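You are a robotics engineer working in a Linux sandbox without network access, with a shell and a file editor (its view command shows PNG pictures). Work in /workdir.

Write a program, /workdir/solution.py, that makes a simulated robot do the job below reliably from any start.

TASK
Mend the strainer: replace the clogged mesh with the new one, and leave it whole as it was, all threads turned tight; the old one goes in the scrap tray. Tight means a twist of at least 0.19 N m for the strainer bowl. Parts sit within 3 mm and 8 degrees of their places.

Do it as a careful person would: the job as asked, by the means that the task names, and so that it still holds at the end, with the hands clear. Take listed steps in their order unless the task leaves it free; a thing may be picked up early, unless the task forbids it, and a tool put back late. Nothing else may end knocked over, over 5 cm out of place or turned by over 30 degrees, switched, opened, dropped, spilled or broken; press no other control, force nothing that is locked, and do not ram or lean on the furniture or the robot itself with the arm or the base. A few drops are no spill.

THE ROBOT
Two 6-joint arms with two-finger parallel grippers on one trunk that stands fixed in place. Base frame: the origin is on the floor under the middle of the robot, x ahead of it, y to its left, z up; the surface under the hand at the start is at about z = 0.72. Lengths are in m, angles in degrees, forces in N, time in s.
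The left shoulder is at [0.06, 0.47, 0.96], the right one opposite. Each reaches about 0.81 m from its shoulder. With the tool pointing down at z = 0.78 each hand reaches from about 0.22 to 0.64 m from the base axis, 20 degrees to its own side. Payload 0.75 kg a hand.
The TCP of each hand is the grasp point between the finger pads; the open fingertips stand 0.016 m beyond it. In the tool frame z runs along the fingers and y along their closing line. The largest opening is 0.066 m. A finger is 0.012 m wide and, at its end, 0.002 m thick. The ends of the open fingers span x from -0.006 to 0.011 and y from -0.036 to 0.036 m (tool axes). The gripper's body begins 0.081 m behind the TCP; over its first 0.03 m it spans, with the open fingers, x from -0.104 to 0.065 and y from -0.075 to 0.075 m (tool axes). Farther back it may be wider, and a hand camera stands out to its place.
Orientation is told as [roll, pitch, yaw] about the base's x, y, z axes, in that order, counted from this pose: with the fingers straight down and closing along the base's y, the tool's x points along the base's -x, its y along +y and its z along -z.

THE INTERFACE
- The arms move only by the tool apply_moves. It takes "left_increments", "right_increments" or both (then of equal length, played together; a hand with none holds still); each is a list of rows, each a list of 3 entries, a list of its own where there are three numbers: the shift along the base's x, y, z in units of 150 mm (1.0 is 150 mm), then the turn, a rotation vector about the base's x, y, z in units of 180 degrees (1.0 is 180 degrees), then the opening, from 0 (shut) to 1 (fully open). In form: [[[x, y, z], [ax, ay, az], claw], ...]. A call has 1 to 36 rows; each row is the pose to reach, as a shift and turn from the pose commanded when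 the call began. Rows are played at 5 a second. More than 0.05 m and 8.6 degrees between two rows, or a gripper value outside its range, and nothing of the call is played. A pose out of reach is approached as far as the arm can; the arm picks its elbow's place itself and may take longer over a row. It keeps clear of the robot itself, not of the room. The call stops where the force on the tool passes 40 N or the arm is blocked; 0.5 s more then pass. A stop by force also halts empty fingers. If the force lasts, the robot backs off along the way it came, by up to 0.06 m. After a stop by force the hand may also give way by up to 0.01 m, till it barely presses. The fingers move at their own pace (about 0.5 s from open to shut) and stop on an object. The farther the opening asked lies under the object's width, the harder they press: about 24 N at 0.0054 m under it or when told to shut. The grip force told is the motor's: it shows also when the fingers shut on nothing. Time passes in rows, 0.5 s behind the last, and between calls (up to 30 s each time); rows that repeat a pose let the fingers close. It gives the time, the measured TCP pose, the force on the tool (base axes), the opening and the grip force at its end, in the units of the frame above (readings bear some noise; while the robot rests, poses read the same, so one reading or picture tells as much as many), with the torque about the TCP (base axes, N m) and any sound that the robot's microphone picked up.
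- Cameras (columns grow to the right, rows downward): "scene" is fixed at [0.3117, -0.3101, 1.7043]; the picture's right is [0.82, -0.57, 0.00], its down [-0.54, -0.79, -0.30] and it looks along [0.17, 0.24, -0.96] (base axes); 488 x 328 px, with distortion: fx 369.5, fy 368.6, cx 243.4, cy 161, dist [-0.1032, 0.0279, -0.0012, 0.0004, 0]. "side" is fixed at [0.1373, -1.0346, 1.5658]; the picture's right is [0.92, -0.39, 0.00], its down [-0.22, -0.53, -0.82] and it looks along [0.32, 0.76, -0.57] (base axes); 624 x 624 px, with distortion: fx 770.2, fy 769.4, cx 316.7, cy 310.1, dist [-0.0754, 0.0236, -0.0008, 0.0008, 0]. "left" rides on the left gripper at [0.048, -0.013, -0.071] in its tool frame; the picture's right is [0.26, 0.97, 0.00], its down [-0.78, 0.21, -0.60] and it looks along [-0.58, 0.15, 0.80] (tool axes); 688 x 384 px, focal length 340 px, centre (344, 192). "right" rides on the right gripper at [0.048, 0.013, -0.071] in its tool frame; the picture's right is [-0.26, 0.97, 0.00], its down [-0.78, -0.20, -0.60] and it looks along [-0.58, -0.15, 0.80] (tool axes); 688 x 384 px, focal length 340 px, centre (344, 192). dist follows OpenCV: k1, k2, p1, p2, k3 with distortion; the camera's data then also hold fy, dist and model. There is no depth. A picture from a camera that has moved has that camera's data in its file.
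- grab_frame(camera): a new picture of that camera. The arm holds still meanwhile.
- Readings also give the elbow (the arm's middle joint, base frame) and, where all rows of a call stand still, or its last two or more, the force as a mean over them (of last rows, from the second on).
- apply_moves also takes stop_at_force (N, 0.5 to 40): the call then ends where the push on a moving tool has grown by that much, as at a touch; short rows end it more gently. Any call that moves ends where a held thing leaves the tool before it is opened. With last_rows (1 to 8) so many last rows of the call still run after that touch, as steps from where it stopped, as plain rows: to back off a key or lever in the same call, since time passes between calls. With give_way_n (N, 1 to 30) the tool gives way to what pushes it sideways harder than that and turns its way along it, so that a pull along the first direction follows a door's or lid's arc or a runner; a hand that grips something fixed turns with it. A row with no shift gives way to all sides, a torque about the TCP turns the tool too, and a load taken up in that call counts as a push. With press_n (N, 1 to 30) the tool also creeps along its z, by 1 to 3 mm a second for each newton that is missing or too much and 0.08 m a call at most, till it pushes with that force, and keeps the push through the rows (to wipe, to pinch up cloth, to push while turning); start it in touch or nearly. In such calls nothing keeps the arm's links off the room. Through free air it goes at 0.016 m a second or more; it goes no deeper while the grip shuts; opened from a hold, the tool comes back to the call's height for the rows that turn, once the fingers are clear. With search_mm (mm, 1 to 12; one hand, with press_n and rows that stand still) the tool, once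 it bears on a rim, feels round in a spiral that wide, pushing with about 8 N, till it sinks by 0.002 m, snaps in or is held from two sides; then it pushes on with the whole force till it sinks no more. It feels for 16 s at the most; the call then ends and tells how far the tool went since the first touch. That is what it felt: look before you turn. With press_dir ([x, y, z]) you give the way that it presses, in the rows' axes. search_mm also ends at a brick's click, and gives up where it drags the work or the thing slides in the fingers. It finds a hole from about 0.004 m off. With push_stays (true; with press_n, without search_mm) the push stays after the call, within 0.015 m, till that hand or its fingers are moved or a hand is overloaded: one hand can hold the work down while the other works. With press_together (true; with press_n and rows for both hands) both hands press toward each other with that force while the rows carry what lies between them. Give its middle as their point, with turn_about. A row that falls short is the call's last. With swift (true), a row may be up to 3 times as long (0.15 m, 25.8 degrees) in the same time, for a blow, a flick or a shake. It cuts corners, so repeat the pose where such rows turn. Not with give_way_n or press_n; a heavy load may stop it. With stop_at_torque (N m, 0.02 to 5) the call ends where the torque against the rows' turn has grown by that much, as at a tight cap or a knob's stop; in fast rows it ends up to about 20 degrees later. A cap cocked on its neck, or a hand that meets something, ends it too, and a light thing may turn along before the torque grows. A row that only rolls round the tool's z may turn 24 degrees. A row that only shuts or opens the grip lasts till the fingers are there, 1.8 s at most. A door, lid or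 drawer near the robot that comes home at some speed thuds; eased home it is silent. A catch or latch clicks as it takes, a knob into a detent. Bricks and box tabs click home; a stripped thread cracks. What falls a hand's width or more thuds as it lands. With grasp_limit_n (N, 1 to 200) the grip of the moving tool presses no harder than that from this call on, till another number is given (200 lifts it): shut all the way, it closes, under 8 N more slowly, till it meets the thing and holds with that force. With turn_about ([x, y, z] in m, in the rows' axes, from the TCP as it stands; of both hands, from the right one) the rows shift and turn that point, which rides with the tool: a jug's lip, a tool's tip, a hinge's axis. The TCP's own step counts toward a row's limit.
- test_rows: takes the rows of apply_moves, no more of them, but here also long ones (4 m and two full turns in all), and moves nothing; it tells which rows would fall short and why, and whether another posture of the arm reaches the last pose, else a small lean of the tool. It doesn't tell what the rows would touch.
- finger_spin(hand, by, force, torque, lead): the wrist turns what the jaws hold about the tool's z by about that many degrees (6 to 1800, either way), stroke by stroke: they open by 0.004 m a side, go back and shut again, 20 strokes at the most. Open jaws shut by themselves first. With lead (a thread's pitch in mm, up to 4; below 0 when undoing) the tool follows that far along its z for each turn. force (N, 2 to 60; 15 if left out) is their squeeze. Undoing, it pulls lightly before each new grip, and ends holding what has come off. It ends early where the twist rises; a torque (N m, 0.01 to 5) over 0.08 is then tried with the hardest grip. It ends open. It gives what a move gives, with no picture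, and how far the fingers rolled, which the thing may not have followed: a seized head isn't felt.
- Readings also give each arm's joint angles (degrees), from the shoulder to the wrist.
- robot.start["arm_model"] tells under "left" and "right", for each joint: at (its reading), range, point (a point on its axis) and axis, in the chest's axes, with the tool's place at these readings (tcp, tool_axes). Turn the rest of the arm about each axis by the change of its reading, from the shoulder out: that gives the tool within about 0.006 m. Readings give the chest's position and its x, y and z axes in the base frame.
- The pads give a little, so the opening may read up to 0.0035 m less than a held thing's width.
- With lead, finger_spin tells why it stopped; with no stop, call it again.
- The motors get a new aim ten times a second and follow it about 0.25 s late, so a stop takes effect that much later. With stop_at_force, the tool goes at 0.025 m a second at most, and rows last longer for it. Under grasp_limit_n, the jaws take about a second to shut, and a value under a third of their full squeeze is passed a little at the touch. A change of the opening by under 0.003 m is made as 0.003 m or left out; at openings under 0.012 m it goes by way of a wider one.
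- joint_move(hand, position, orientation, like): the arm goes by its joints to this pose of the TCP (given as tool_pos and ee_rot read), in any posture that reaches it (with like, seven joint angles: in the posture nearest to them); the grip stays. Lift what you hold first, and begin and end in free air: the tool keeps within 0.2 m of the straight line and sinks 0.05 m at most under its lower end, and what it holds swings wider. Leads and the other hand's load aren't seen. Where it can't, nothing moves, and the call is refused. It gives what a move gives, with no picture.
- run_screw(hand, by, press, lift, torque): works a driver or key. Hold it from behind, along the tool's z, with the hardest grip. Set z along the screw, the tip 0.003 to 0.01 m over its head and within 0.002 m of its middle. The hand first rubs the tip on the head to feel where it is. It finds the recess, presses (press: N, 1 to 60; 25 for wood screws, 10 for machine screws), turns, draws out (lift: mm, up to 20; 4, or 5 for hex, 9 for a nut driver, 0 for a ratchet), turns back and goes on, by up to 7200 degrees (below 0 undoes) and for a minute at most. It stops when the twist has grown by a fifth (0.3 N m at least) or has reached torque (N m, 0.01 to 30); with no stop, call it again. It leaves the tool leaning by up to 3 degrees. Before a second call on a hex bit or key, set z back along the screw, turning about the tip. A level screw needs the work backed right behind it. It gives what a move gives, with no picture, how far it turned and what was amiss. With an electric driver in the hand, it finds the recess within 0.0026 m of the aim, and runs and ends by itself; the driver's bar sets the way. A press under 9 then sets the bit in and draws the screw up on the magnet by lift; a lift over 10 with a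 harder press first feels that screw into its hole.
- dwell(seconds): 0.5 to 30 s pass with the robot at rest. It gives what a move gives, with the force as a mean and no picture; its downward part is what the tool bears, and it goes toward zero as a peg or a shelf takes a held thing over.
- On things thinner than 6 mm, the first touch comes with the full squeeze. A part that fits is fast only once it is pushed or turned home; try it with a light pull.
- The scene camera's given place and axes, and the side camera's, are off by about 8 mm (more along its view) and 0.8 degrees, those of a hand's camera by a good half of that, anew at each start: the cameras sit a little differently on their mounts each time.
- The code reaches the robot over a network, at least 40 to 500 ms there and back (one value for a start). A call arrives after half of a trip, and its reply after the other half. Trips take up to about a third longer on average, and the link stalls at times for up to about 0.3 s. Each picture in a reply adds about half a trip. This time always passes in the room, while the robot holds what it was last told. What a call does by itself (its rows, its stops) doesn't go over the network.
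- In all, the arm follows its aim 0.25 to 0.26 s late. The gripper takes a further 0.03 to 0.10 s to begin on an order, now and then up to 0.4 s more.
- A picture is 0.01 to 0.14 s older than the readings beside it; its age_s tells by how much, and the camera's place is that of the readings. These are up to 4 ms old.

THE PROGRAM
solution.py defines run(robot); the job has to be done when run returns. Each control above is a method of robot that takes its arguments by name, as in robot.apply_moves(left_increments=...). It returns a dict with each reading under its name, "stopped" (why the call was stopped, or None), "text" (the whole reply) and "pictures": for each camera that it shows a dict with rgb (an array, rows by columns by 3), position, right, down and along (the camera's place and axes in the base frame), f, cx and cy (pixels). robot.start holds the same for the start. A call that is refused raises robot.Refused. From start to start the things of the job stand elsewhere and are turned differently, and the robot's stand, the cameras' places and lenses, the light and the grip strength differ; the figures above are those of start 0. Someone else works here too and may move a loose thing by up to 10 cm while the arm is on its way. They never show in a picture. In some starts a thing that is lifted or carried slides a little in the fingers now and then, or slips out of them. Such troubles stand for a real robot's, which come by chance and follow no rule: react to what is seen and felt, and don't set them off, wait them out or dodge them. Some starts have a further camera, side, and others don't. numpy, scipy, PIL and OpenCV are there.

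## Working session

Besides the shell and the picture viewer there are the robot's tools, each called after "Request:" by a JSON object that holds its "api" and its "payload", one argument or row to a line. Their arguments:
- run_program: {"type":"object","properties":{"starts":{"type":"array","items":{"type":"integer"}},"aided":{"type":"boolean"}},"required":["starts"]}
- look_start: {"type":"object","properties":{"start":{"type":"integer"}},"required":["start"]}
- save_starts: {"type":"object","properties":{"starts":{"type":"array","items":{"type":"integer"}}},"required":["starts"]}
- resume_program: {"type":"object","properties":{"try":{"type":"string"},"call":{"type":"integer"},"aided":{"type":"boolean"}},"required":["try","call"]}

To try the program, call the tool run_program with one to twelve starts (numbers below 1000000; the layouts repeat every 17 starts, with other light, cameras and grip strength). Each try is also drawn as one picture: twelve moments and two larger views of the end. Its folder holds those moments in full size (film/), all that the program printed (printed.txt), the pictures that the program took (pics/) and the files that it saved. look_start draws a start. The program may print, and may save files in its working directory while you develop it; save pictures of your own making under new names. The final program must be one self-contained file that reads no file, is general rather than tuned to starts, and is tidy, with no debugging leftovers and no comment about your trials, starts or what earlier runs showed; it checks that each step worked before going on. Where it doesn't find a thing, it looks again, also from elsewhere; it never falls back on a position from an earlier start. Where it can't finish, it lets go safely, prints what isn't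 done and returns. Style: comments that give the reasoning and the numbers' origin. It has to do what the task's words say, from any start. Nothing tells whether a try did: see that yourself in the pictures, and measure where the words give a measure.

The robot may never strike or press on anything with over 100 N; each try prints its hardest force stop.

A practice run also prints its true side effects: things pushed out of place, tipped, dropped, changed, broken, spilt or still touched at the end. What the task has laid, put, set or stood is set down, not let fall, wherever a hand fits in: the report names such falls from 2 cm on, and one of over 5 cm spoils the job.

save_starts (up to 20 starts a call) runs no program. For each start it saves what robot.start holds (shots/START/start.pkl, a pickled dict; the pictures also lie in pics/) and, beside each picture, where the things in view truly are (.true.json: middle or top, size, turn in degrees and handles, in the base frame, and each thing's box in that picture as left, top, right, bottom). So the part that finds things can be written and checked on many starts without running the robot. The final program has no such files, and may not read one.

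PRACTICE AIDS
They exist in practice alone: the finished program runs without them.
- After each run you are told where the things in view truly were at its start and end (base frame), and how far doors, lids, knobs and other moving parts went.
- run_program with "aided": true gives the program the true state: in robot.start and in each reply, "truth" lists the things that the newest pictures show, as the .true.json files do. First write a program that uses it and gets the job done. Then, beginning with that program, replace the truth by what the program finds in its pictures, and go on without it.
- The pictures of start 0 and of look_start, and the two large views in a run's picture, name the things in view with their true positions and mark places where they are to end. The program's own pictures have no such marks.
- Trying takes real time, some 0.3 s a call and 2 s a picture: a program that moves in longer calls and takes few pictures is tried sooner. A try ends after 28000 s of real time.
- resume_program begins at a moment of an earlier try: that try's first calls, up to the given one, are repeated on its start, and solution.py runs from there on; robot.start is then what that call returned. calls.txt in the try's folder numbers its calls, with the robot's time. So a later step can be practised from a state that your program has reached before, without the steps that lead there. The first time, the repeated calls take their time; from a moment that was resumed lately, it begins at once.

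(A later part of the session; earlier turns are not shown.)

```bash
        if tilt < 25:
            return [(k - lean, part.posed(middle, 0, arm.heading(middle) + roll * arm.side), lean, 0)
                    for lean in LEANS for k, roll in enumerate(ROLLS if lean else UPRIGHT_ROLLS)]
        toward = np.degrees(np.arctan2(pose[1, 2], pose[0, 2]))
        yaws = range(0, 360, 45) if tilt > 155 else (toward, toward + 180) if part.bore else (toward,)
        stances = []
        for yaw in yaws:
            for sign in (-1, 1):
                stance = part.posed(middle, sign * tilt, yaw + 90 - 90 * sign)
                # Taken with the fingers slanting from its top end, and set down with the opposite
                # slant, it comes up by 90 degrees.
                for slant in (45, 40, 50):
                    lean = sign * (tilt - slant)
                    stances.append((5 * sign, stance, lean, sign * max(0, abs(lean) - 90 + slant)))
                # Failing that, it is laid down again, turned so that it can be taken that way.
                stances += [(100 + abs(slant), stance, sign * (tilt - slant), sign * tilt) for slant in (0, 20, -20, 35)]
        return stances

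    def placing(self, arm, part, held, spots, tilt, roll):
        """A pose for the part on the first of the spots that the hand can set it down on."""
        load, hand = [apply(held, part.cloud)], hand_solids(FULL_OPENING)
        rises = self.bench.headroom(hand, 0.005, part), self.bench.headroom(hand + load, 0.012, part)
        # What stays lying gets its top end toward the shoulder; otherwise the roll changes least.
        upright = abs((held[:3, :3].T @ UP)[2]) > 0.99
        rolls = ((0, 25, -25) if tilt < 0 else (FLIPPED, -FLIPPED)) if abs(tilt) > 50 else UPRIGHT_ROLLS
        rolls = sorted((arm.side * each for each in rolls), key=lambda each: abs(each - roll))
        for spot in spots:
            for each in rolls:
                pose = part.resting(spot, tilt, arm.heading(spot) + each)
                if self.fits(arm, shifted(pose, 0.002 * UP) @ np.linalg.inv(held), *rises):
                    return pose
        return None

    def plan(self, part, spots):
        """Choose the arm and the grip that serve both to take the part and to set it down."""
        pose, hand = self.bench.poses[part], hand_solids(FULL_OPENING)
        lies = tilt_of(pose) >= 25
        height, self.width = part.holds[int(lies)]
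        beside = self.bench.headroom(hand, 0.004, part)
        ways = [(cost + 7 * k, arm, *way) for k, arm in enumerate(self.nearest_arms((pose[:3, 3] + spots[0]) / 2))
                for cost, *way in self.stances(part, arm)]
        for _, arm, stance, lean, tilt in sorted(ways, key=lambda way: way[0]):
            grip = grip_pose(height, lean)
            if arm.stretch(stance @ grip) > WRIST_REACH:
                continue
            above = self.bench.headroom(hand + [apply(np.linalg.inv(grip), part.cloud)], 0.012, part)
            if self.fits(arm, stance @ grip, beside, above) and self.placing(
                    arm, part, np.linalg.inv(grip), spots, tilt, arm.roll(stance @ grip)) is not None:
                self.bench.poses[part] = stance
                return arm, grip, tilt
        raise Trouble(f"no hand gets at the {part.name} where it is, and to where it has to go")

    # ---- carrying

    def above(self, part, tool):
        """The pose over this one at which the fingertips are 0.012 m higher than the part."""
        top = apply(self.bench.poses[part], part.cloud)[:, 2].max()
        tips = apply(tool, np.vstack(finger_solids(FULL_OPENING)))[:, 2].min()
        return self.arm.drawn_in(shifted(tool, UP * (top + 0.012 - tips)), LONGEST_REACH)

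    def approach(self, part, grip):
        """Bring the open fingers round the part, having seen from just above that it is there."""
        tool = lambda: self.bench.poses[part] @ grip
        self.travel(self.above(part, tool()))
        for _ in range(3):
            aimed = tool()
            if not self.track(part, self.look()):
                raise Mishap(f"the {part.name} is not where it was")
            if np.linalg.norm(gap(aimed, tool())[:3]) < 0.005:
                break
            self.check(self.arm.move(self.above(part, tool())))
        self.check(self.arm.move(self.above(part, tool()), tool(), pace=0.008))
        self.check(self.arm.settle(tool()))

    def shut(self, part):
        self.check(self.arm.set_claw(0.0))
        if abs(self.arm.opening - self.width) > 0.003:
            raise Mishap(f"the fingers did not close on the {part.name}")

    def take(self, part, grip):
        arm = self.arm
        self.approach(part, grip)
        self.shut(part)
        self.part, self.held = part, np.linalg.inv(grip)
        self.last_seen = self.bench.poses.pop(part)[:3, 3]
        start = arm.pose
        rise = self.bench.headroom(hand_solids(self.width) + self.load(), 0.015)(start)
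        self.check(arm.move(shifted(start, 0.014 * UP), pace=0.005, free=False))
        if part is BOWL and arm.pose[2, 3] < start[2, 3] + 0.003:
            raise Mishap("the bowl does not come off")
        self.check(arm.move(arm.drawn_in(shifted(start, UP * max(rise, 0.03)), LONGEST_REACH), pace=0.012))
        self.feel(self.look())

    def bring(self, spots, tilt, in_tray=False):
        """Carry the part till it hangs over one of spots(); returns the pose that it is to have."""
        arm, part = self.arm, self.part
        for _ in range(5):
            goal = self.placing(arm, part, self.held, spots(), tilt, arm.roll(arm.pose))
            if goal is None:
                raise Mishap(f"the {part.name} cannot be set down as it is held")
            headroom = self.bench.headroom(hand_solids(self.width) + self.load(), 0.015)
            ground = self.bench.headroom(self.load(), 0)
            # It is carried no higher than it must be: 0.02 m over the board.
            path = arm.route(goal @ np.linalg.inv(self.held), lambda pose: max(headroom(pose), ground(pose) + 0.02))
            if path[0][2, 3] > arm.pose[2, 3] + 0.005:
                self.check(arm.move(path[0], pace=0.01))
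            self.check(arm.move(*path[1:], pace=0.014))
            view = self.look()
            self.feel(view)
            if in_tray and not self.see_tray(view):
                self.check(arm.move(arm.drawn_in(shifted(arm.pose, 0.1 * UP))))
                if not self.see_tray(self.look()):
                    raise Mishap("the tray is not where it was")
            elif min(np.linalg.norm((spot - part.middle(goal))[:2]) for spot in spots()) < 0.01:
                return goal
        raise Mishap(f"the place for the {part.name} keeps changing")

    def let_go(self, goal):
        """Open, go up, and see whether the part stays at the goal."""
        arm, part = self.arm, self.part
        self.check(arm.set_claw(1.0))
        self.bench.poses[part], self.part = goal, None
        self.check(arm.move(self.above(part, arm.pose), pace=0.008))
        if not self.track(part, self.look()):
            raise Mishap(f"the {part.name} did not stay as it was put")

    def set_down(self, spots, tilt=0, in_tray=False):
        goal = self.bring(spots, tilt, in_tray)
        tool = goal @ np.linalg.inv(self.held)
        self.check(self.arm.move(shifted(tool, 0.006 * UP), pace=0.006))
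        # The soft arm takes up 3 mm too much without harm, and the height is known to that.
        self.check(self.arm.move(shifted(tool, -0.003 * UP), pace=0.003, free=False))
        self.let_go(self.part.resting(np.r_[goal[:2, 3], self.bench.ground(goal[:3, 3])], 0, 0) if 0 < abs(tilt) < 50 else goal)

    def insert(self):
        """Put the part in the hand into its seat. It has 2 to 3 mm of play at the rim."""
        arm, part = self.arm, self.part
        axes = self.bring(lambda: [self.bench.axis(part.seat)], 0)[:3, :3]
        tool = lambda z, aside=0: frame(self.bench.axis(z) + aside, axes) @ np.linalg.inv(self.held)
        for aside in np.vstack([np.zeros((2, 3)), ring(0.002, 0, 5)]):
            self.check(arm.move(tool(part.rim + 0.005, aside), pace=0.006))
            self.feel(self.look())
            self.check(arm.settle(tool(part.rim + 0.003, aside)))
            self.check(arm.move(tool(part.rim - 0.008, aside), pace=0.002, free=False))
            self.feel(self.look())
            # The bowl stands round the mesh even on the rim, so that it may be let go either way.
            if part is BOWL or (arm.pose @ self.held)[2, 3] < part.rim - 0.003:
                self.check(arm.move(tool(part.seat - 0.002, aside), pace=0.003, free=False))
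                return self.let_go(frame(self.bench.axis(part.seat), axes))
            arm.doubt_kit(0.0005, 0)
        raise Mishap(f"the {part.name} does not go in")

    def parking(self, part, near):
        """A function that gives free spots on the board for a part."""
        lies = part in self.bench.poses and tilt_of(self.bench.poses[part]) >= 25
        spots = self.bench.free_spots(part, near, np.hypot(part.radius, lies * part.height / 2))
        if not spots:
            raise Trouble(f"there is no room on the board for the {part.name}")
        return lambda: spots

    def recover(self):
        """After a mishap: set down what is held, open the hand and raise it."""
        arm, part = self.arm, self.part
        if part and arm.opening >= self.width - 0.004:
            pose = arm.pose @ self.held
            if np.linalg.norm(pose[:3, 3] - self.last_seen) > 0.008:
                return self.set_down(self.parking(part, pose[:3, 3]), 0 if tilt_of(pose) < 50 else 90)
            self.bench.poses[part] = pose
        elif part:
            self.last_seen = arm.pose[:3, 3]
        self.part = None
        arm.set_claw(1.0)
        arm.move(arm.drawn_in(shifted(arm.pose, 0.04 * UP)), pace=0.01, free=False)
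        arm.doubt_kit(0.003, 0.001)

    def carry(self, part, spots, put, done):
        """Take a part to one of spots() and put() it there, till done() holds for what is seen."""
        sure = self.bench.on_strainer(part)
        for _ in range(9):
            try:
                if not sure:
                    self.find(part, part.middle(self.bench.poses[part]) if part in self.bench.poses else self.last_seen)
                if done():
                    return
                pose = self.bench.poses[part]
                lies = tilt_of(pose) >= 25
                places = self.parking(part, pose[:3, 3]) if lies else spots
                arm, grip, tilt = self.plan(part, places())
                self.use(arm)
                self.take(part, grip)
                self.set_down(places, tilt) if lies else put()
                sure = True
            except Mishap as mishap:
                print(f"Trying again: {mishap}.")
                self.recover()
                sure = False
        raise Trouble(f"the {part.name} could not be put in its place")

    def park(self, part):
        spots = self.parking(part, self.bench.axis(0) + 0.05 * unit(self.nearest_arms(np.zeros(3))[0].shoulder * [0, 1, 0]))
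        self.carry(part, spots, lambda: self.set_down(spots),
                   lambda: not self.bench.on_strainer(part) and tilt_of(self.bench.poses[part]) < 25)

    def scrap(self, part):
        for view in self.surveys(np.zeros(3) + BOARD_Z * UP if self.bench.tray is None else self.bench.tray[:3, 3] + BOARD_Z * UP):
            if self.see_tray(view):
                break
        else:
            raise Trouble("the scrap tray is nowhere to be seen")
        spots = lambda: [self.bench.tray[:3, 3] + [x, y, TRAY_Z] for x, y in ((0, 0), (-0.015, 0), (0, 0.015), (0, -0.015))]
        self.carry(part, spots, lambda: self.set_down(spots, in_tray=True),
                   lambda: within(TRAY, self.bench.tray, part.middle(self.bench.poses[part]), -0.012))

    def seat(self, part):
        def done():
            off = self.bench.poses[part][:3, 3] - self.bench.axis(part.seat)
            return self.bench.on_strainer(part) and np.hypot(*off[:2]) < 0.004 and off[2] < 0.003
        self.carry(part, lambda: [self.bench.axis(part.seat)], self.insert, done)

    # ---- the thread

    def strokes(self):
        """The arm, grip and swing to either side with which the bowl is turned.

        Where upright fingers do not reach, they lean, and the hand goes round on a cone.
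        """
        for lean in (0, 8, 12, 16, 20, 25, 30):
            for arm in self.nearest_arms(self.bench.axis(NECK_Z)):
                grip, foot = grip_pose(BOWL.holds[0][0], lean), self.bench.axis(BOWL.seat)
                for swing in range(150, 59, -10):
                    tools = [frame(foot, rotation(UP * np.radians(arm.heading(foot) + side * swing))) @ grip for side in (1, -1)]
                    if all(arm.reaches(tool) for tool in tools):
                        return arm, grip, swing
        raise Trouble("no hand reaches the bowl to turn it")

    def swing(self, pose, angle, climb=0.0, **options):
        """Carry the hand from this pose round the strainer's axis; returns the pose aimed at."""
        shares = np.linspace(0, 1, int(abs(angle) / 7.5) + 2)[1:]
        path = [shifted(turned(pose, UP * np.radians(angle * share), self.bench.axis(0)), UP * climb * share) for share in shares]
        self.arm.follow(path, free=self.arm.claw > 0, **options)
        return path[-1]

    def twist_felt(self):
        """The twist against closing, as the mean of two readings."""
        replies = self.arm.reply, self.robot.dwell(seconds=0.5)
        return -np.mean([reply[self.arm.name + "_moment"] for reply in replies], 0) @ self.arm.pose[:3, 2]

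    def turn_bowl(self, way, free_turn):
        """Undo (way 1) the bowl by `free_turn`, or close it (-1); returns whether it came tight."""
        arm, grip, swing = self.strokes()
        self.use(arm)
        self.width, heading = BOWL.holds[0][1], arm.heading(self.bench.axis(0))
        self.bench.poses[BOWL] = frame(self.bench.poses[BOWL][:3, 3], rotation(UP * np.radians(heading)))
        self.approach(BOWL, grip)
        z = np.clip(self.bench.poses[BOWL][2, 3], BOWL_TIGHT_Z, BOWL.seat)
        tool = lambda roll: frame(self.bench.axis(z), rotation(UP * np.radians(heading + roll))) @ grip
        roll, done, drags, tight = 0, 0, [], False
        while not tight and done < free_turn + (500 if way < 0 else 0):
            self.swing(tool(roll), -way * swing - roll)
            self.check(arm.reply)
            roll = -way * swing
            self.look()
            self.check(arm.settle(tool(roll)))
            self.shut(BOWL)
            pose = arm.pose
            while way * roll < swing and not tight:
                # Near the end of the thread it goes in steps of 5 degrees, feeling the twist after each.
                angle = min(swing - way * roll, 2 * swing if way > 0 else max(5, free_turn - done))
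                climb = np.clip(z + way * PITCH * angle / 360, BOWL_TIGHT_Z, BOWL.seat) - z
                pose = self.swing(pose, way * angle, climb, **({"stop_at_torque": 0.4} if way < 0 and angle > 5 else {}))
                roll, done, z = roll + way * angle, done + angle, z + climb
                if arm.reply["stopped"] or arm.opening < self.width - 0.003:
                    raise Mishap(arm.reply["stopped"] or "the bowl slipped in the fingers")
                if way < 0:
                    drags.append(self.twist_felt())
                    tight = drags[-1] > TIGHT_TWIST + np.clip(np.median(drags), 0.03, 0.15)
            self.check(arm.set_claw(1.0))
            arm.doubt_kit(0.001, 0.0003)
            self.look()
        self.swing(tool(roll), -roll)
        self.bench.poses[BOWL] = frame(self.bench.axis(z))
        self.check(arm.move(self.above(BOWL, tool(0)), pace=0.01))
        if not self.track(BOWL, self.look()):
            raise Mishap("the bowl is not on the strainer")
        return tight

    def work_thread(self, way):
        """Turn the bowl till it is seen to have risen off its thread, or to be down and tight."""
        free_turn = UNDO_TURN if way > 0 else FREE_TURN
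        for _ in range(5):
            try:
                tight = self.turn_bowl(way, free_turn)
                risen = self.bench.poses[BOWL][2, 3] > (BOWL_TIGHT_Z + BOWL.seat) / 2
                if risen if way > 0 else tight and not risen:
                    return
            except Mishap as mishap:
                print(f"Trying again: {mishap}.")
                self.recover()
                self.survey(self.bench.axis(BOARD_Z))
            if way < 0:
                free_turn = 0
        raise Trouble("the bowl's thread does not " + ("come undone" if way > 0 else "come tight"))


def run(robot):
    job = Job(robot)
    steps = [("find the kit", job.find_kit),
             ("unscrew the bowl", lambda: job.work_thread(1)),
             ("take the bowl off", lambda: job.park(BOWL)),
             ("take the plug off", lambda: job.park(PLUG)),
             ("put the clogged mesh in the scrap tray", lambda: job.scrap(OLD_MESH)),
             ("put the new mesh in", lambda: job.seat(NEW_MESH)),
             ("put the plug back", lambda: job.seat(PLUG)),
             ("put the bowl back", lambda: job.seat(BOWL)),
             ("screw the bowl tight", lambda: job.work_thread(-1))]
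    try:
        while steps:
            steps[0][1]()
            steps.pop(0)
        job.rest()
        print("The strainer is mended.")
    except (Trouble, Mishap, robot.Refused) as trouble:
        print(f"Giving up: {trouble}. Not done: {'; '.join(name for name, _ in steps) or 'draw the hand back'}.")
        if job.arm:
            job.recover()
            job.rest()
E
python3 - <<'E'
s=open('/workdir/src/e_job.py').read()
s=s.replace("        upright = abs((held[:3, :3].T @ UP)[2]) > 0.99\n","")
s=s.replace("        self.part = self.held = None    # the part in the hand, and its pose in the tool frame\n","        self.part = self.held = None    # the part in the hand, and its pose in the tool frame\n        self.width, self.last_seen = 0.0, np.zeros(3)\n")
open('/workdir/src/e_job.py','w').write(s)
E
cat > tools/build.sh <<'E'
#!/bin/bash
cat /workdir/src/[a-y]_*.py > /workdir/tools/prog.py
E
cat > tools/dev.py <<'E'
# development wrapper: runs the real program, logs what it does beside the truth (never fed back)
import sys,time,traceback,pickle,numpy as np,cv2
sys.path.insert(0,'/workdir/tools')
from devlog import Logged,LOG
import prog as P
TN={'bowl':'strainer bowl','plug':'mesh plug','clogged mesh':'clogged mesh','new mesh':'new mesh'}
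VIEWS=[]; G={}
f=lambda a,k=1e3:'['+' '.join('%.1f'%(x*k) for x in np.ravel(a))+']'
def S(): 
    t=G['rb'].truth.get('strainer kit board'); return (np.array(t['centre'])-[.04,0,0])*[1,1,0] if t else None
def true(part):
    t=G['rb'].truth.get(TN[part.name])
    return (np.array(t['centre'])-S(),t['tilt']) if t and S() is not None else (None,None)
def cmp(part,pose):
    c,t=true(part); m=part.middle(pose)
    return f"at {f(m)} tilt {P.tilt_of(pose):.0f}"+(f" err {f(m-c)} truetilt {t}" if c is not None else '')
def wrap(cls,name,after=None,before=None):
    g=getattr(cls,name)
    def h(self,*a,**k):
        if before: before(self,*a,**k)
        r=g(self,*a,**k)
        if after: after(self,r,*a,**k)
        return r
    setattr(cls,name,h)
def caller(n=3): return sys._getframe(n).f_code.co_name
def looked(j,v):
    a=j.arm; t=G['rb'].truth.get('strainer stand'); st=''
    if t and S() is not None: st=f" true {f((np.array(t['centre'])-S())[:2])} {t['yaw']}"
    print(f"look#{len(VIEWS)} c{G['rb'].n} {caller()} {a.name} {v.fit.good.sum()}/{len(v.fit.good)} {'ok' if v.fit.sound else 'UNSOUND'} chg {f(P.gap(G['p0'],a.pose)[:3])} stand {f(a.errors[P.STAND][:2])}{st}")
    pic=dict(v.picture); pic['rgb']=cv2.imencode('.jpg',pic['rgb'],[1,97,cv2.IMWRITE_JPEG_SAMPLING_FACTOR,cv2.IMWRITE_JPEG_SAMPLING_FACTOR_444])[1]
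    VIEWS.append(dict(picture=pic,pose=v.pose,tool=a.pose,opening=a.opening,wood=v.wood,hand=a.name,tag=caller(),truth=dict(G['rb'].truth),S=S(),part=j.part and j.part.name,held=j.held,stand=j.bench.stand,tray=j.bench.tray,poses={p.name:q for p,q in j.bench.poses.items()},mount=a.mount,fits=[],errors=a.errors.copy(),cov=a.covariance.copy(),angles=a.angles,kit=getattr(v.fit,'debug',None)))
def fitted(p,fit,view,*a,**k):
    if VIEWS and caller(4)!='search': VIEWS[-1]['fits'].append((p.name,fit.pose,fit.merit,getattr(fit,'debug',None)))
    G['merits']=G.get('merits',[])[-1:]+[round(float(fit.merit),2)]
def searched(p,fit,*a):
    if fit: print(f"  search {p.name} merit {fit.merit:.2f}",cmp(p,fit.pose)); VIEWS[-1]['fits'].append((p.name,fit.pose,fit.merit,getattr(fit,'debug',None)))
wrap(P.Job,'look',looked,lambda j:G.update(p0=j.arm.pose))
wrap(P.Part,'fit',fitted); wrap(P.Part,'search',searched)
wrap(P.Job,'track',lambda j,r,p,v:print(f"  track {p.name} {r} {G['merits'][-1]}",cmp(p,j.bench.poses[p])))
wrap(P.Job,'feel',lambda j,r,v:print(f"  feel {j.part.name} {'SLID' if r>.004 else 'slid'} {r*1e3:.1f} {G['merits']}",cmp(j.part,j.arm.pose@j.held)))
wrap(P.Job,'see_tray',lambda j,r,v:print('  tray',r,j.bench.tray is not None and f(j.bench.tray[:2,3]),'true',S() is not None and 'scrap tray' in G['rb'].truth and f((G['rb'].truth['scrap tray']['centre']-S())[:2])))
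wrap(P.Job,'plan',lambda j,r,p,s:print(f"PLAN {p.name} {r[0].name} lean {P.angle_between(r[1][:3,2],-P.UP):.0f} roll {r[0].roll(j.bench.poses[p]@r[1]):.0f} tilt {r[2]:.0f} spot {f(s[0])}"))
wrap(P.Job,'strokes',lambda j,r:print(f"STROKES {r[0].name} lean {P.angle_between(r[1][:3,2],-P.UP):.0f} swing {r[2]}"))
wrap(P.Job,'twist_felt',lambda j,r:print(f"  twist {r:.2f}"))
wrap(P.Job,'shut',lambda j,r,p:print(f"  shut {j.arm.opening}"))
wrap(P.Job,'parking',lambda j,r,*a:pickle.dump(j.bench.bare,open('bare.pkl','wb')))
def followed(a,r,poses,**k):
    print(f"    go c{G['rb'].n} t{r['time_s']:.0f} {caller(4)} {f(poses[-1][:3,3])} miss {f(P.gap(poses[-1],a.pose)[:3])} F {f(a.force,1)} w {a.opening} st {a.stretch(poses[-1]):.3f}",('STOP '+r['stopped']) if r['stopped'] else '',*[l[:150] for l in r['text'].split('\n') if any(w in l for w in('ound','thud','crack','click','short'))])
wrap(P.Arm,'follow',followed)
def run(robot,main=None):
    G['rb']=rb=Logged(robot); t0=time.process_time()
    try: (main or P.run)(rb)
    except Exception: print('CRASH',traceback.format_exc()[-1500:])
    finally:
        print('END cpu %.0f'%(time.process_time()-t0),'calls',rb.n,'views',len(VIEWS)); pickle.dump(VIEWS,open('views.pkl','wb')); pickle.dump(LOG,open('log.pkl','wb')); print('\n'*2600)
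E
chmod +x tools/build.sh; tools/build.sh; cat > solution.py <<'E'
import sys; sys.path.insert(0,'/workdir/tools')
from dev import run
E
python3 -c "
import sys; sys.path.insert(0,'tools'); import dev"; wc -l tools/prog.py
```

```text
1528 tools/prog.py
```

Request:
{"api": "run_program", "payload": {
  "starts": [3],
  "aided": true
}}

```text
start 3: the program ran to its end; ended at 1285 s after 451 calls; force stops 0; side effects: none; picture: runs/026_start3/film.png
truly, at the start (base frame, m): new mesh middle [0.495, 0.131, 0.765], turned -26.0 degrees; mesh plug middle [0.413, -0.13, 0.852], turned -90.0 degrees; strainer bowl middle [0.413, -0.13, 0.831], turned -90.0 degrees; clogged mesh middle [0.413, -0.13, 0.815], turned -90.0 degrees; scrap tray top [0.483, -0.38, 0.736], turned -90.0 degrees; strainer stand middle [0.413, -0.13, 0.765], turned -90.0 degrees; scrap tray middle [0.483, -0.38, 0.744], turned -90.0 degrees; strainer kit board middle [0.453, -0.13, 0.732], turned -90.0 degrees
truly, at the end (base frame, m): new mesh middle [0.413, -0.129, 0.815], turned -47.0 degrees; mesh plug middle [0.413, -0.129, 0.852], turned -89.0 degrees; strainer bowl middle [0.413, -0.13, 0.831], turned 27.0 degrees; clogged mesh middle [0.483, -0.38, 0.769], turned -124.0 degrees; scrap tray top [0.483, -0.38, 0.736], turned -90.0 degrees; scrap tray middle [0.483, -0.38, 0.744], turned -90.0 degrees; blue valve cap middle [0.533, 0.515, 0.735], turned -90.0 degrees; red thermometer middle [0.548, 0.446, 0.743], turned -90.0 degrees; blue valve cap middle [0.533, 0.58, 0.735], turned -90.0 degrees; blue thermometer middle [0.548, 0.374, 0.743], turned -90.0 degrees; air vent middle [0.61, 0.446, 0.762], turned -90.0 degrees; square parts block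 middle [0.579, 0.41, 0.733], turned -90.0 degrees; blue valve cap middle [0.598, 0.515, 0.735], turned -90.0 degrees; blue valve cap middle [0.598, 0.58, 0.735], turned -90.0 degrees; air vent middle [0.61, 0.374, 0.762], turned -90.0 degrees; red handle middle [0.661, 0.555, 0.73], turned -94.0 degrees
```

```bash
cd /workdir; wc -l src/*.py tools/prog.py; cat tools/build.sh; ls runs | tail -5; cat solution.py
```

```text
    80 src/a_geom.py
   196 src/b_cam.py
   105 src/c_kit.py
   199 src/c_parts.py
   114 src/c_room.py
   303 src/d_arm.py
   531 src/e_job.py
  1528 tools/prog.py
  3056 total
#!/bin/bash
cat /workdir/src/[a-y]_*.py > /workdir/tools/prog.py
025_start120
025_start121
025_start122
025_start128
026_start3
import sys; sys.path.insert(0,'/workdir/tools')
from dev import run
```

```bash
cd /workdir; cat src/a_geom.py src/b_cam.py
```

```text
import cv2
import numpy as np
from scipy.spatial import ConvexHull
from scipy.spatial.transform import Rotation

UP = np.array([0.0, 0.0, 1.0])


class Trouble(Exception):
    """A step did not work and cannot be made good."""


# ---------------------------------------------------------------- poses (4 x 4 matrices)

def frame(position=(0, 0, 0), axes=np.eye(3)):
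    pose = np.eye(4)
    pose[:3, :3], pose[:3, 3] = axes, position
    return pose


def rotation(vector):
    return cv2.Rodrigues(np.asarray(vector, float))[0]


def rotvec(axes):
    return Rotation.from_matrix(axes).as_rotvec()


def twist(step):
    """The pose that six numbers stand for: a shift and a rotation vector."""
    return frame(step[:3], rotation(step[3:6]))


def nudged(pose, step):
    """The pose shifted, and turned about its own origin, along the outer axes."""
    return frame(pose[:3, 3] + step[:3], rotation(step[3:6]) @ pose[:3, :3])


def shifted(pose, shift):
    return frame(pose[:3, 3] + shift, pose[:3, :3])


def turned(pose, vector, pivot):
    """The pose turned by a rotation vector about a point."""
    return frame(pivot, rotation(vector)) @ shifted(pose, -pivot)


def gap(start, end):
    """The step with which nudged() leads from start to end."""
    return np.r_[end[:3, 3] - start[:3, 3], rotvec(end[:3, :3] @ start[:3, :3].T)]


def apply(pose, points):
    return np.asarray(points, float) @ pose[:3, :3].T + pose[:3, 3]


def unit(vectors):
    return vectors / (np.linalg.norm(vectors, axis=-1, keepdims=True) + 1e-12)


def angle_between(a, b):
    return np.degrees(np.arccos(np.clip(unit(a) @ unit(b), -1, 1)))


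def wrapped(degrees):
    return (degrees + 180) % 360 - 180


def slopes(function, x, step=1e-5):
    """Jacobian by forward differences."""
    base = function(x)
    return np.stack([(function(x + step * e) - base) / step for e in np.eye(len(x))], -1)


def tool_axes(heading, lean=0.0, roll=0.0):
    """Fingers down, then rolled, then leaning forward by `lean` toward `heading` (degrees)."""
    turn = Rotation.from_euler("zyz", [roll, -lean, heading], degrees=True).as_matrix()
    return turn @ np.diag([-1.0, 1.0, -1.0])


# ---------------------------------------------------------------- pictures

class View:
    """A picture with its camera's pose (columns: right, down, along)."""

    def __init__(self, picture, pose=None, wood=np.float32([180, 150, 112])):
        self.picture = picture
        self.image = picture["rgb"].astype(np.float32)
        self.focal = np.array([picture["f"], picture.get("fy", picture["f"])], float)
        self.centre = np.array([picture["cx"], picture["cy"]], float)
        self.distortion = np.array(picture.get("dist", np.zeros(5)), float)
        self.pose = self.given_pose(picture) if pose is None else pose
        self.wood = wood
        self.hidden = np.zeros(self.image.shape[:2], bool)

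    @staticmethod
    def given_pose(picture):
        axes = np.array([picture["right"], picture["down"], picture["along"]], float).T
        return frame(picture["position"], Rotation.from_matrix(axes).as_matrix())

    def project(self, points, pose=None):
        """Pixels of the points; those behind the camera or far aside land outside the picture."""
        pose = self.pose if pose is None else pose
        local = (np.asarray(points, float) - pose[:3, 3]) @ pose[:3, :3]
        flat = local[..., :2] / np.maximum(local[..., 2:], 1e-3)
        if self.distortion.any():
            k1, k2, p1, p2, k3 = self.distortion
            x, y = flat[..., 0], flat[..., 1]
            r2 = np.minimum(x * x + y * y, 1.2)
            gain = 1 + r2 * (k1 + r2 * (k2 + r2 * k3))
            flat = np.stack([x * gain + 2 * p1 * x * y + p2 * (r2 + 2 * x * x),
                             y * gain + 2 * p2 * x * y + p1 * (r2 + 2 * y * y)], -1)
        return flat * self.focal + self.centre

    def ray(self, pixels):
        flat = (np.asarray(pixels, float) - self.centre) / self.focal
        if self.distortion.any():
            flat = cv2.undistortPoints(flat.reshape(-1, 1, 2), np.eye(3), self.distortion).reshape(flat.shape)
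        return unit(np.concatenate([flat, np.ones(flat.shape[:-1] + (1,))], -1) @ self.pose[:3, :3].T)

    def on_level(self, pixels, z):
        ray, eye = self.ray(pixels), self.pose[:3, 3]
        return eye + ray * (z - eye[2]) / ray[..., 2:]

    def contains(self, pixels, margin=4):
        height, width = self.image.shape[:2]
        return ((pixels > margin) & (pixels < [width - 1 - margin, height - 1 - margin])).all(-1)

    def normals(self, points, tangents, pose=None):
        """Outward normals in the picture of an outline that runs counter-clockwise as it is seen."""
        along = unit(self.project(points + 1e-4 * tangents, pose) - self.project(points, pose))
        return along[:, ::-1] * [-1, 1]

    def colours(self, rgb):
        return np.log((rgb + 10) / (self.wood + 10))

    def answers(self, judge):
        """For 16 ways that an edge may face: how well one within 2 px of each pixel suits the judge."""
        log = self.colours(cv2.GaussianBlur(self.image, (0, 0), 0.8))
        right, down = cv2.Sobel(log, -1, 1, 0), cv2.Sobel(log, -1, 0, 1)
        slope = (right ** 2 + down ** 2).sum(2) + 1e-3
        answers = []
        for turn in np.arange(16) * np.pi / 8:
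            x, y = float(np.cos(turn)), float(np.sin(turn))
            inner, outer = (cv2.warpAffine(log, np.array([[1, 0, k * x], [0, 1, k * y]]), log.shape[1::-1]) for k in (2, -2))
            square = np.clip((((x * right + y * down) ** 2).sum(2) / slope - 0.6) / 0.25, 0, 1)
            answers.append(cv2.dilate(np.minimum(judge(inner, outer), 0.7) * square / 0.7, np.ones((5, 5))))
        return np.array(answers)

    def hide(self, solids, margin=4):
        """Leave out the pixels that these convex solids (each a cloud of points) cover."""
        mask = np.zeros(self.image.shape[:2], np.uint8)
        for solid in solids:
            solid = solid[(solid - self.pose[:3, 3]) @ self.pose[:3, 2] > 0.004]
            if len(solid) >= 3:
                hull = cv2.convexHull(np.clip(self.project(solid), -2e4, 2e4).round().astype(np.int32))
                cv2.fillConvexPoly(mask, hull, 1)
        self.hidden = cv2.dilate(mask, np.ones((2 * margin + 1,) * 2, np.uint8)) > 0

    def shows(self, pixels):
        at = np.clip(pixels.round(), 0, np.array(self.hidden.shape[::-1]) - 1).astype(int)
        return self.contains(pixels) & ~self.hidden[at[..., 1], at[..., 0]]


def sample(image, pixels):
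    grid = pixels.reshape(len(pixels), -1, 2).astype(np.float32)
    values = cv2.remap(image, grid[..., 0], grid[..., 1], cv2.INTER_LINEAR, borderMode=cv2.BORDER_REPLICATE)
    return values.reshape(pixels.shape[:-1] + image.shape[2:])


# A judge rates from 0 to 1 whether the colours inside and outside of a line make the edge that
# it stands for. Colours are logarithms, less those of the board's wood, so that neither
# exposure nor colour cast shows in them.

def step_judge(step):
    """For an edge that is known by the ratio of its two colours."""
    hue, size = unit(np.array(step, np.float32)), np.linalg.norm(step)

    def judge(inner, outer):
        along = (inner - outer) @ hue
        aside = np.linalg.norm(inner - outer - along[..., None] * hue, axis=-1)
        share = np.clip(along / size, 1e-6, None)
        return np.minimum(share, share ** -1.5) * np.exp(-0.5 * (aside / (0.08 + 0.15 * np.abs(along))) ** 2)
    return judge


def colour_gap(colours, colour, spread):
    """Their squared distance from a colour (brightness, red less green, blue less green)."""
    red, green, blue = np.moveaxis(colours, -1, 0)
    return sum(((seen - middle) / unit) ** 2 for seen, middle, unit in zip((green, red - green, blue - green), colour, spread))


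def likeness(colours, colour, spread):
    return np.exp(-0.125 * colour_gap(colours, colour, spread) ** 2)


class Profiles:
    """How well each place along the normals, up to `reach` px either way, suits its edge."""

    def __init__(self, view, pixels, normals, judges, reach):
        self.reach = int(reach)
        span = np.arange(-self.reach - 4, self.reach + 5)
        across = np.arange(-2, 3)[:, None] * (normals[:, ::-1] * [1, -1])[:, None, None]
        line = pixels[:, None] + span[:, None] * normals[:, None]
        self.rgb = sample(view.image, line[:, :, None] + across).mean(2)
        log = view.colours(self.rgb)
        inner, outer = (log[:, 1:-7] + log[:, 2:-6] + log[:, 3:-5]) / 3, (log[:, 5:-3] + log[:, 6:-2] + log[:, 7:-1]) / 3
        self.steps, self.score = inner - outer, np.zeros(inner.shape[:2], np.float32)
        for judge in set(judges):
            self.score[judges == judge] = judge(inner[judges == judge], outer[judges == judge])
        self.score *= view.contains(line[:, 4:-4], 3)

    def likeliest(self, jacobian, stiffness, x):
        """The change of x that puts most edges in place, by a random search that narrows down."""
        random, pool = np.random.default_rng(0), np.zeros((1, len(x)))
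        rows, slack = np.arange(len(jacobian)), self.reach / 3
        while slack > 1:
            width = 2 * int(slack / 2) + 1
            soft = cv2.blur(cv2.dilate(np.minimum(self.score, 0.7), np.ones((1, width))), (width, 1))
            spread = np.linalg.inv(stiffness + jacobian.T @ jacobian / (len(rows) * 2 * slack ** 2))
            trials = np.vstack([pool, pool[random.integers(len(pool), size=1500)]
                                + random.normal(size=(1500, len(x))) @ np.linalg.cholesky(spread).T])
            at = np.clip(np.round(trials @ jacobian.T).astype(int) + self.reach, 0, 2 * self.reach)
            merit = soft[rows, at].mean(1) - 0.002 * (((x + trials) @ stiffness) * (x + trials)).sum(1)
            pool, slack = trials[np.argsort(-merit)[:50]], slack / 1.5
        return pool[0]

    def edges(self):
        """The offset (px) of the best edge on each normal, and its quality from 0 to 1."""
        span = np.arange(-self.reach, self.reach + 1)
        best = (self.score * np.exp(-0.5 * (span / (self.reach + 1)) ** 2)).argmax(1)
        rows, near = np.arange(len(best)), np.arange(-2, 3)
        # The fraction of a pixel comes from the centroid of the steepest part of the slope.
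        slope = np.clip(-np.einsum("ntc,nc->nt", np.gradient(self.rgb, axis=1), self.steps[rows, best]), 0, None)
        peak = best + near[slope[rows[:, None], best[:, None] + 4 + near].argmax(1)]
        mass = slope[rows[:, None], peak[:, None] + 4 + near]
        mass = np.clip(mass - 0.35 * mass[:, 2:3], 0, None) + 1e-9
        return peak - self.reach + mass @ near / mass.sum(1), self.score[rows, best]


class EdgeFit:
    """Fits the parameters x of a model to a picture's edges, under a Gaussian prior about 0.

    model(x) gives the edges that can be seen at x: a function from the parameters to their
    pixels, their outward normals and their judges. They are sought 3.5 times as far as the
    prior leaves them in doubt, and count as good to `grain` pixels. `good` tells which
    of them were found in the end.
    """

    def __init__(self, view, model, prior, grain=1.0):
        prior = np.diag(np.square(prior)) if np.ndim(prior) == 1 else prior
        stiffness = np.linalg.inv(prior)
        self.x, self.covariance, reach, rounds = np.zeros(len(prior)), prior, None, 3
        while rounds:
            pixels, normals, judges = model(self.x)
            self.normals, self.judges, self.good = normals, judges, np.zeros(len(judges), bool)
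            if len(judges) < 8:
                return
            jacobian = slopes(lambda y: (pixels(y) * normals).sum(1) / grain, self.x)
            if reach is None:
                reach = min(120, 3.5 * np.sqrt(np.percentile(((jacobian @ prior) * jacobian).sum(1), 90)))
            profiles = Profiles(view, pixels(self.x), grain * normals, judges, max(reach, 3))
            if reach > 4:
                self.x, reach = self.x + profiles.likeliest(jacobian, stiffness, self.x), reach / 4
                continue
            offset, quality = profiles.edges()
            trust, change = np.clip((quality - 0.15) / 0.35, 0, 1), np.zeros(len(prior))
            for scale in (3, 2, 1.5, 1, 1):
                weight = trust / (1 + ((jacobian @ change - offset) / scale) ** 2) ** 2
                information = jacobian.T @ (jacobian * weight[:, None]) + stiffness
                change = np.linalg.solve(information, jacobian.T @ (weight * offset) - stiffness @ self.x)
            self.debug = pixels(self.x + change), weight
            self.x, self.covariance = self.x + change, np.linalg.inv(information)
            self.good, rounds = weight > 0.25, rounds - 1
```

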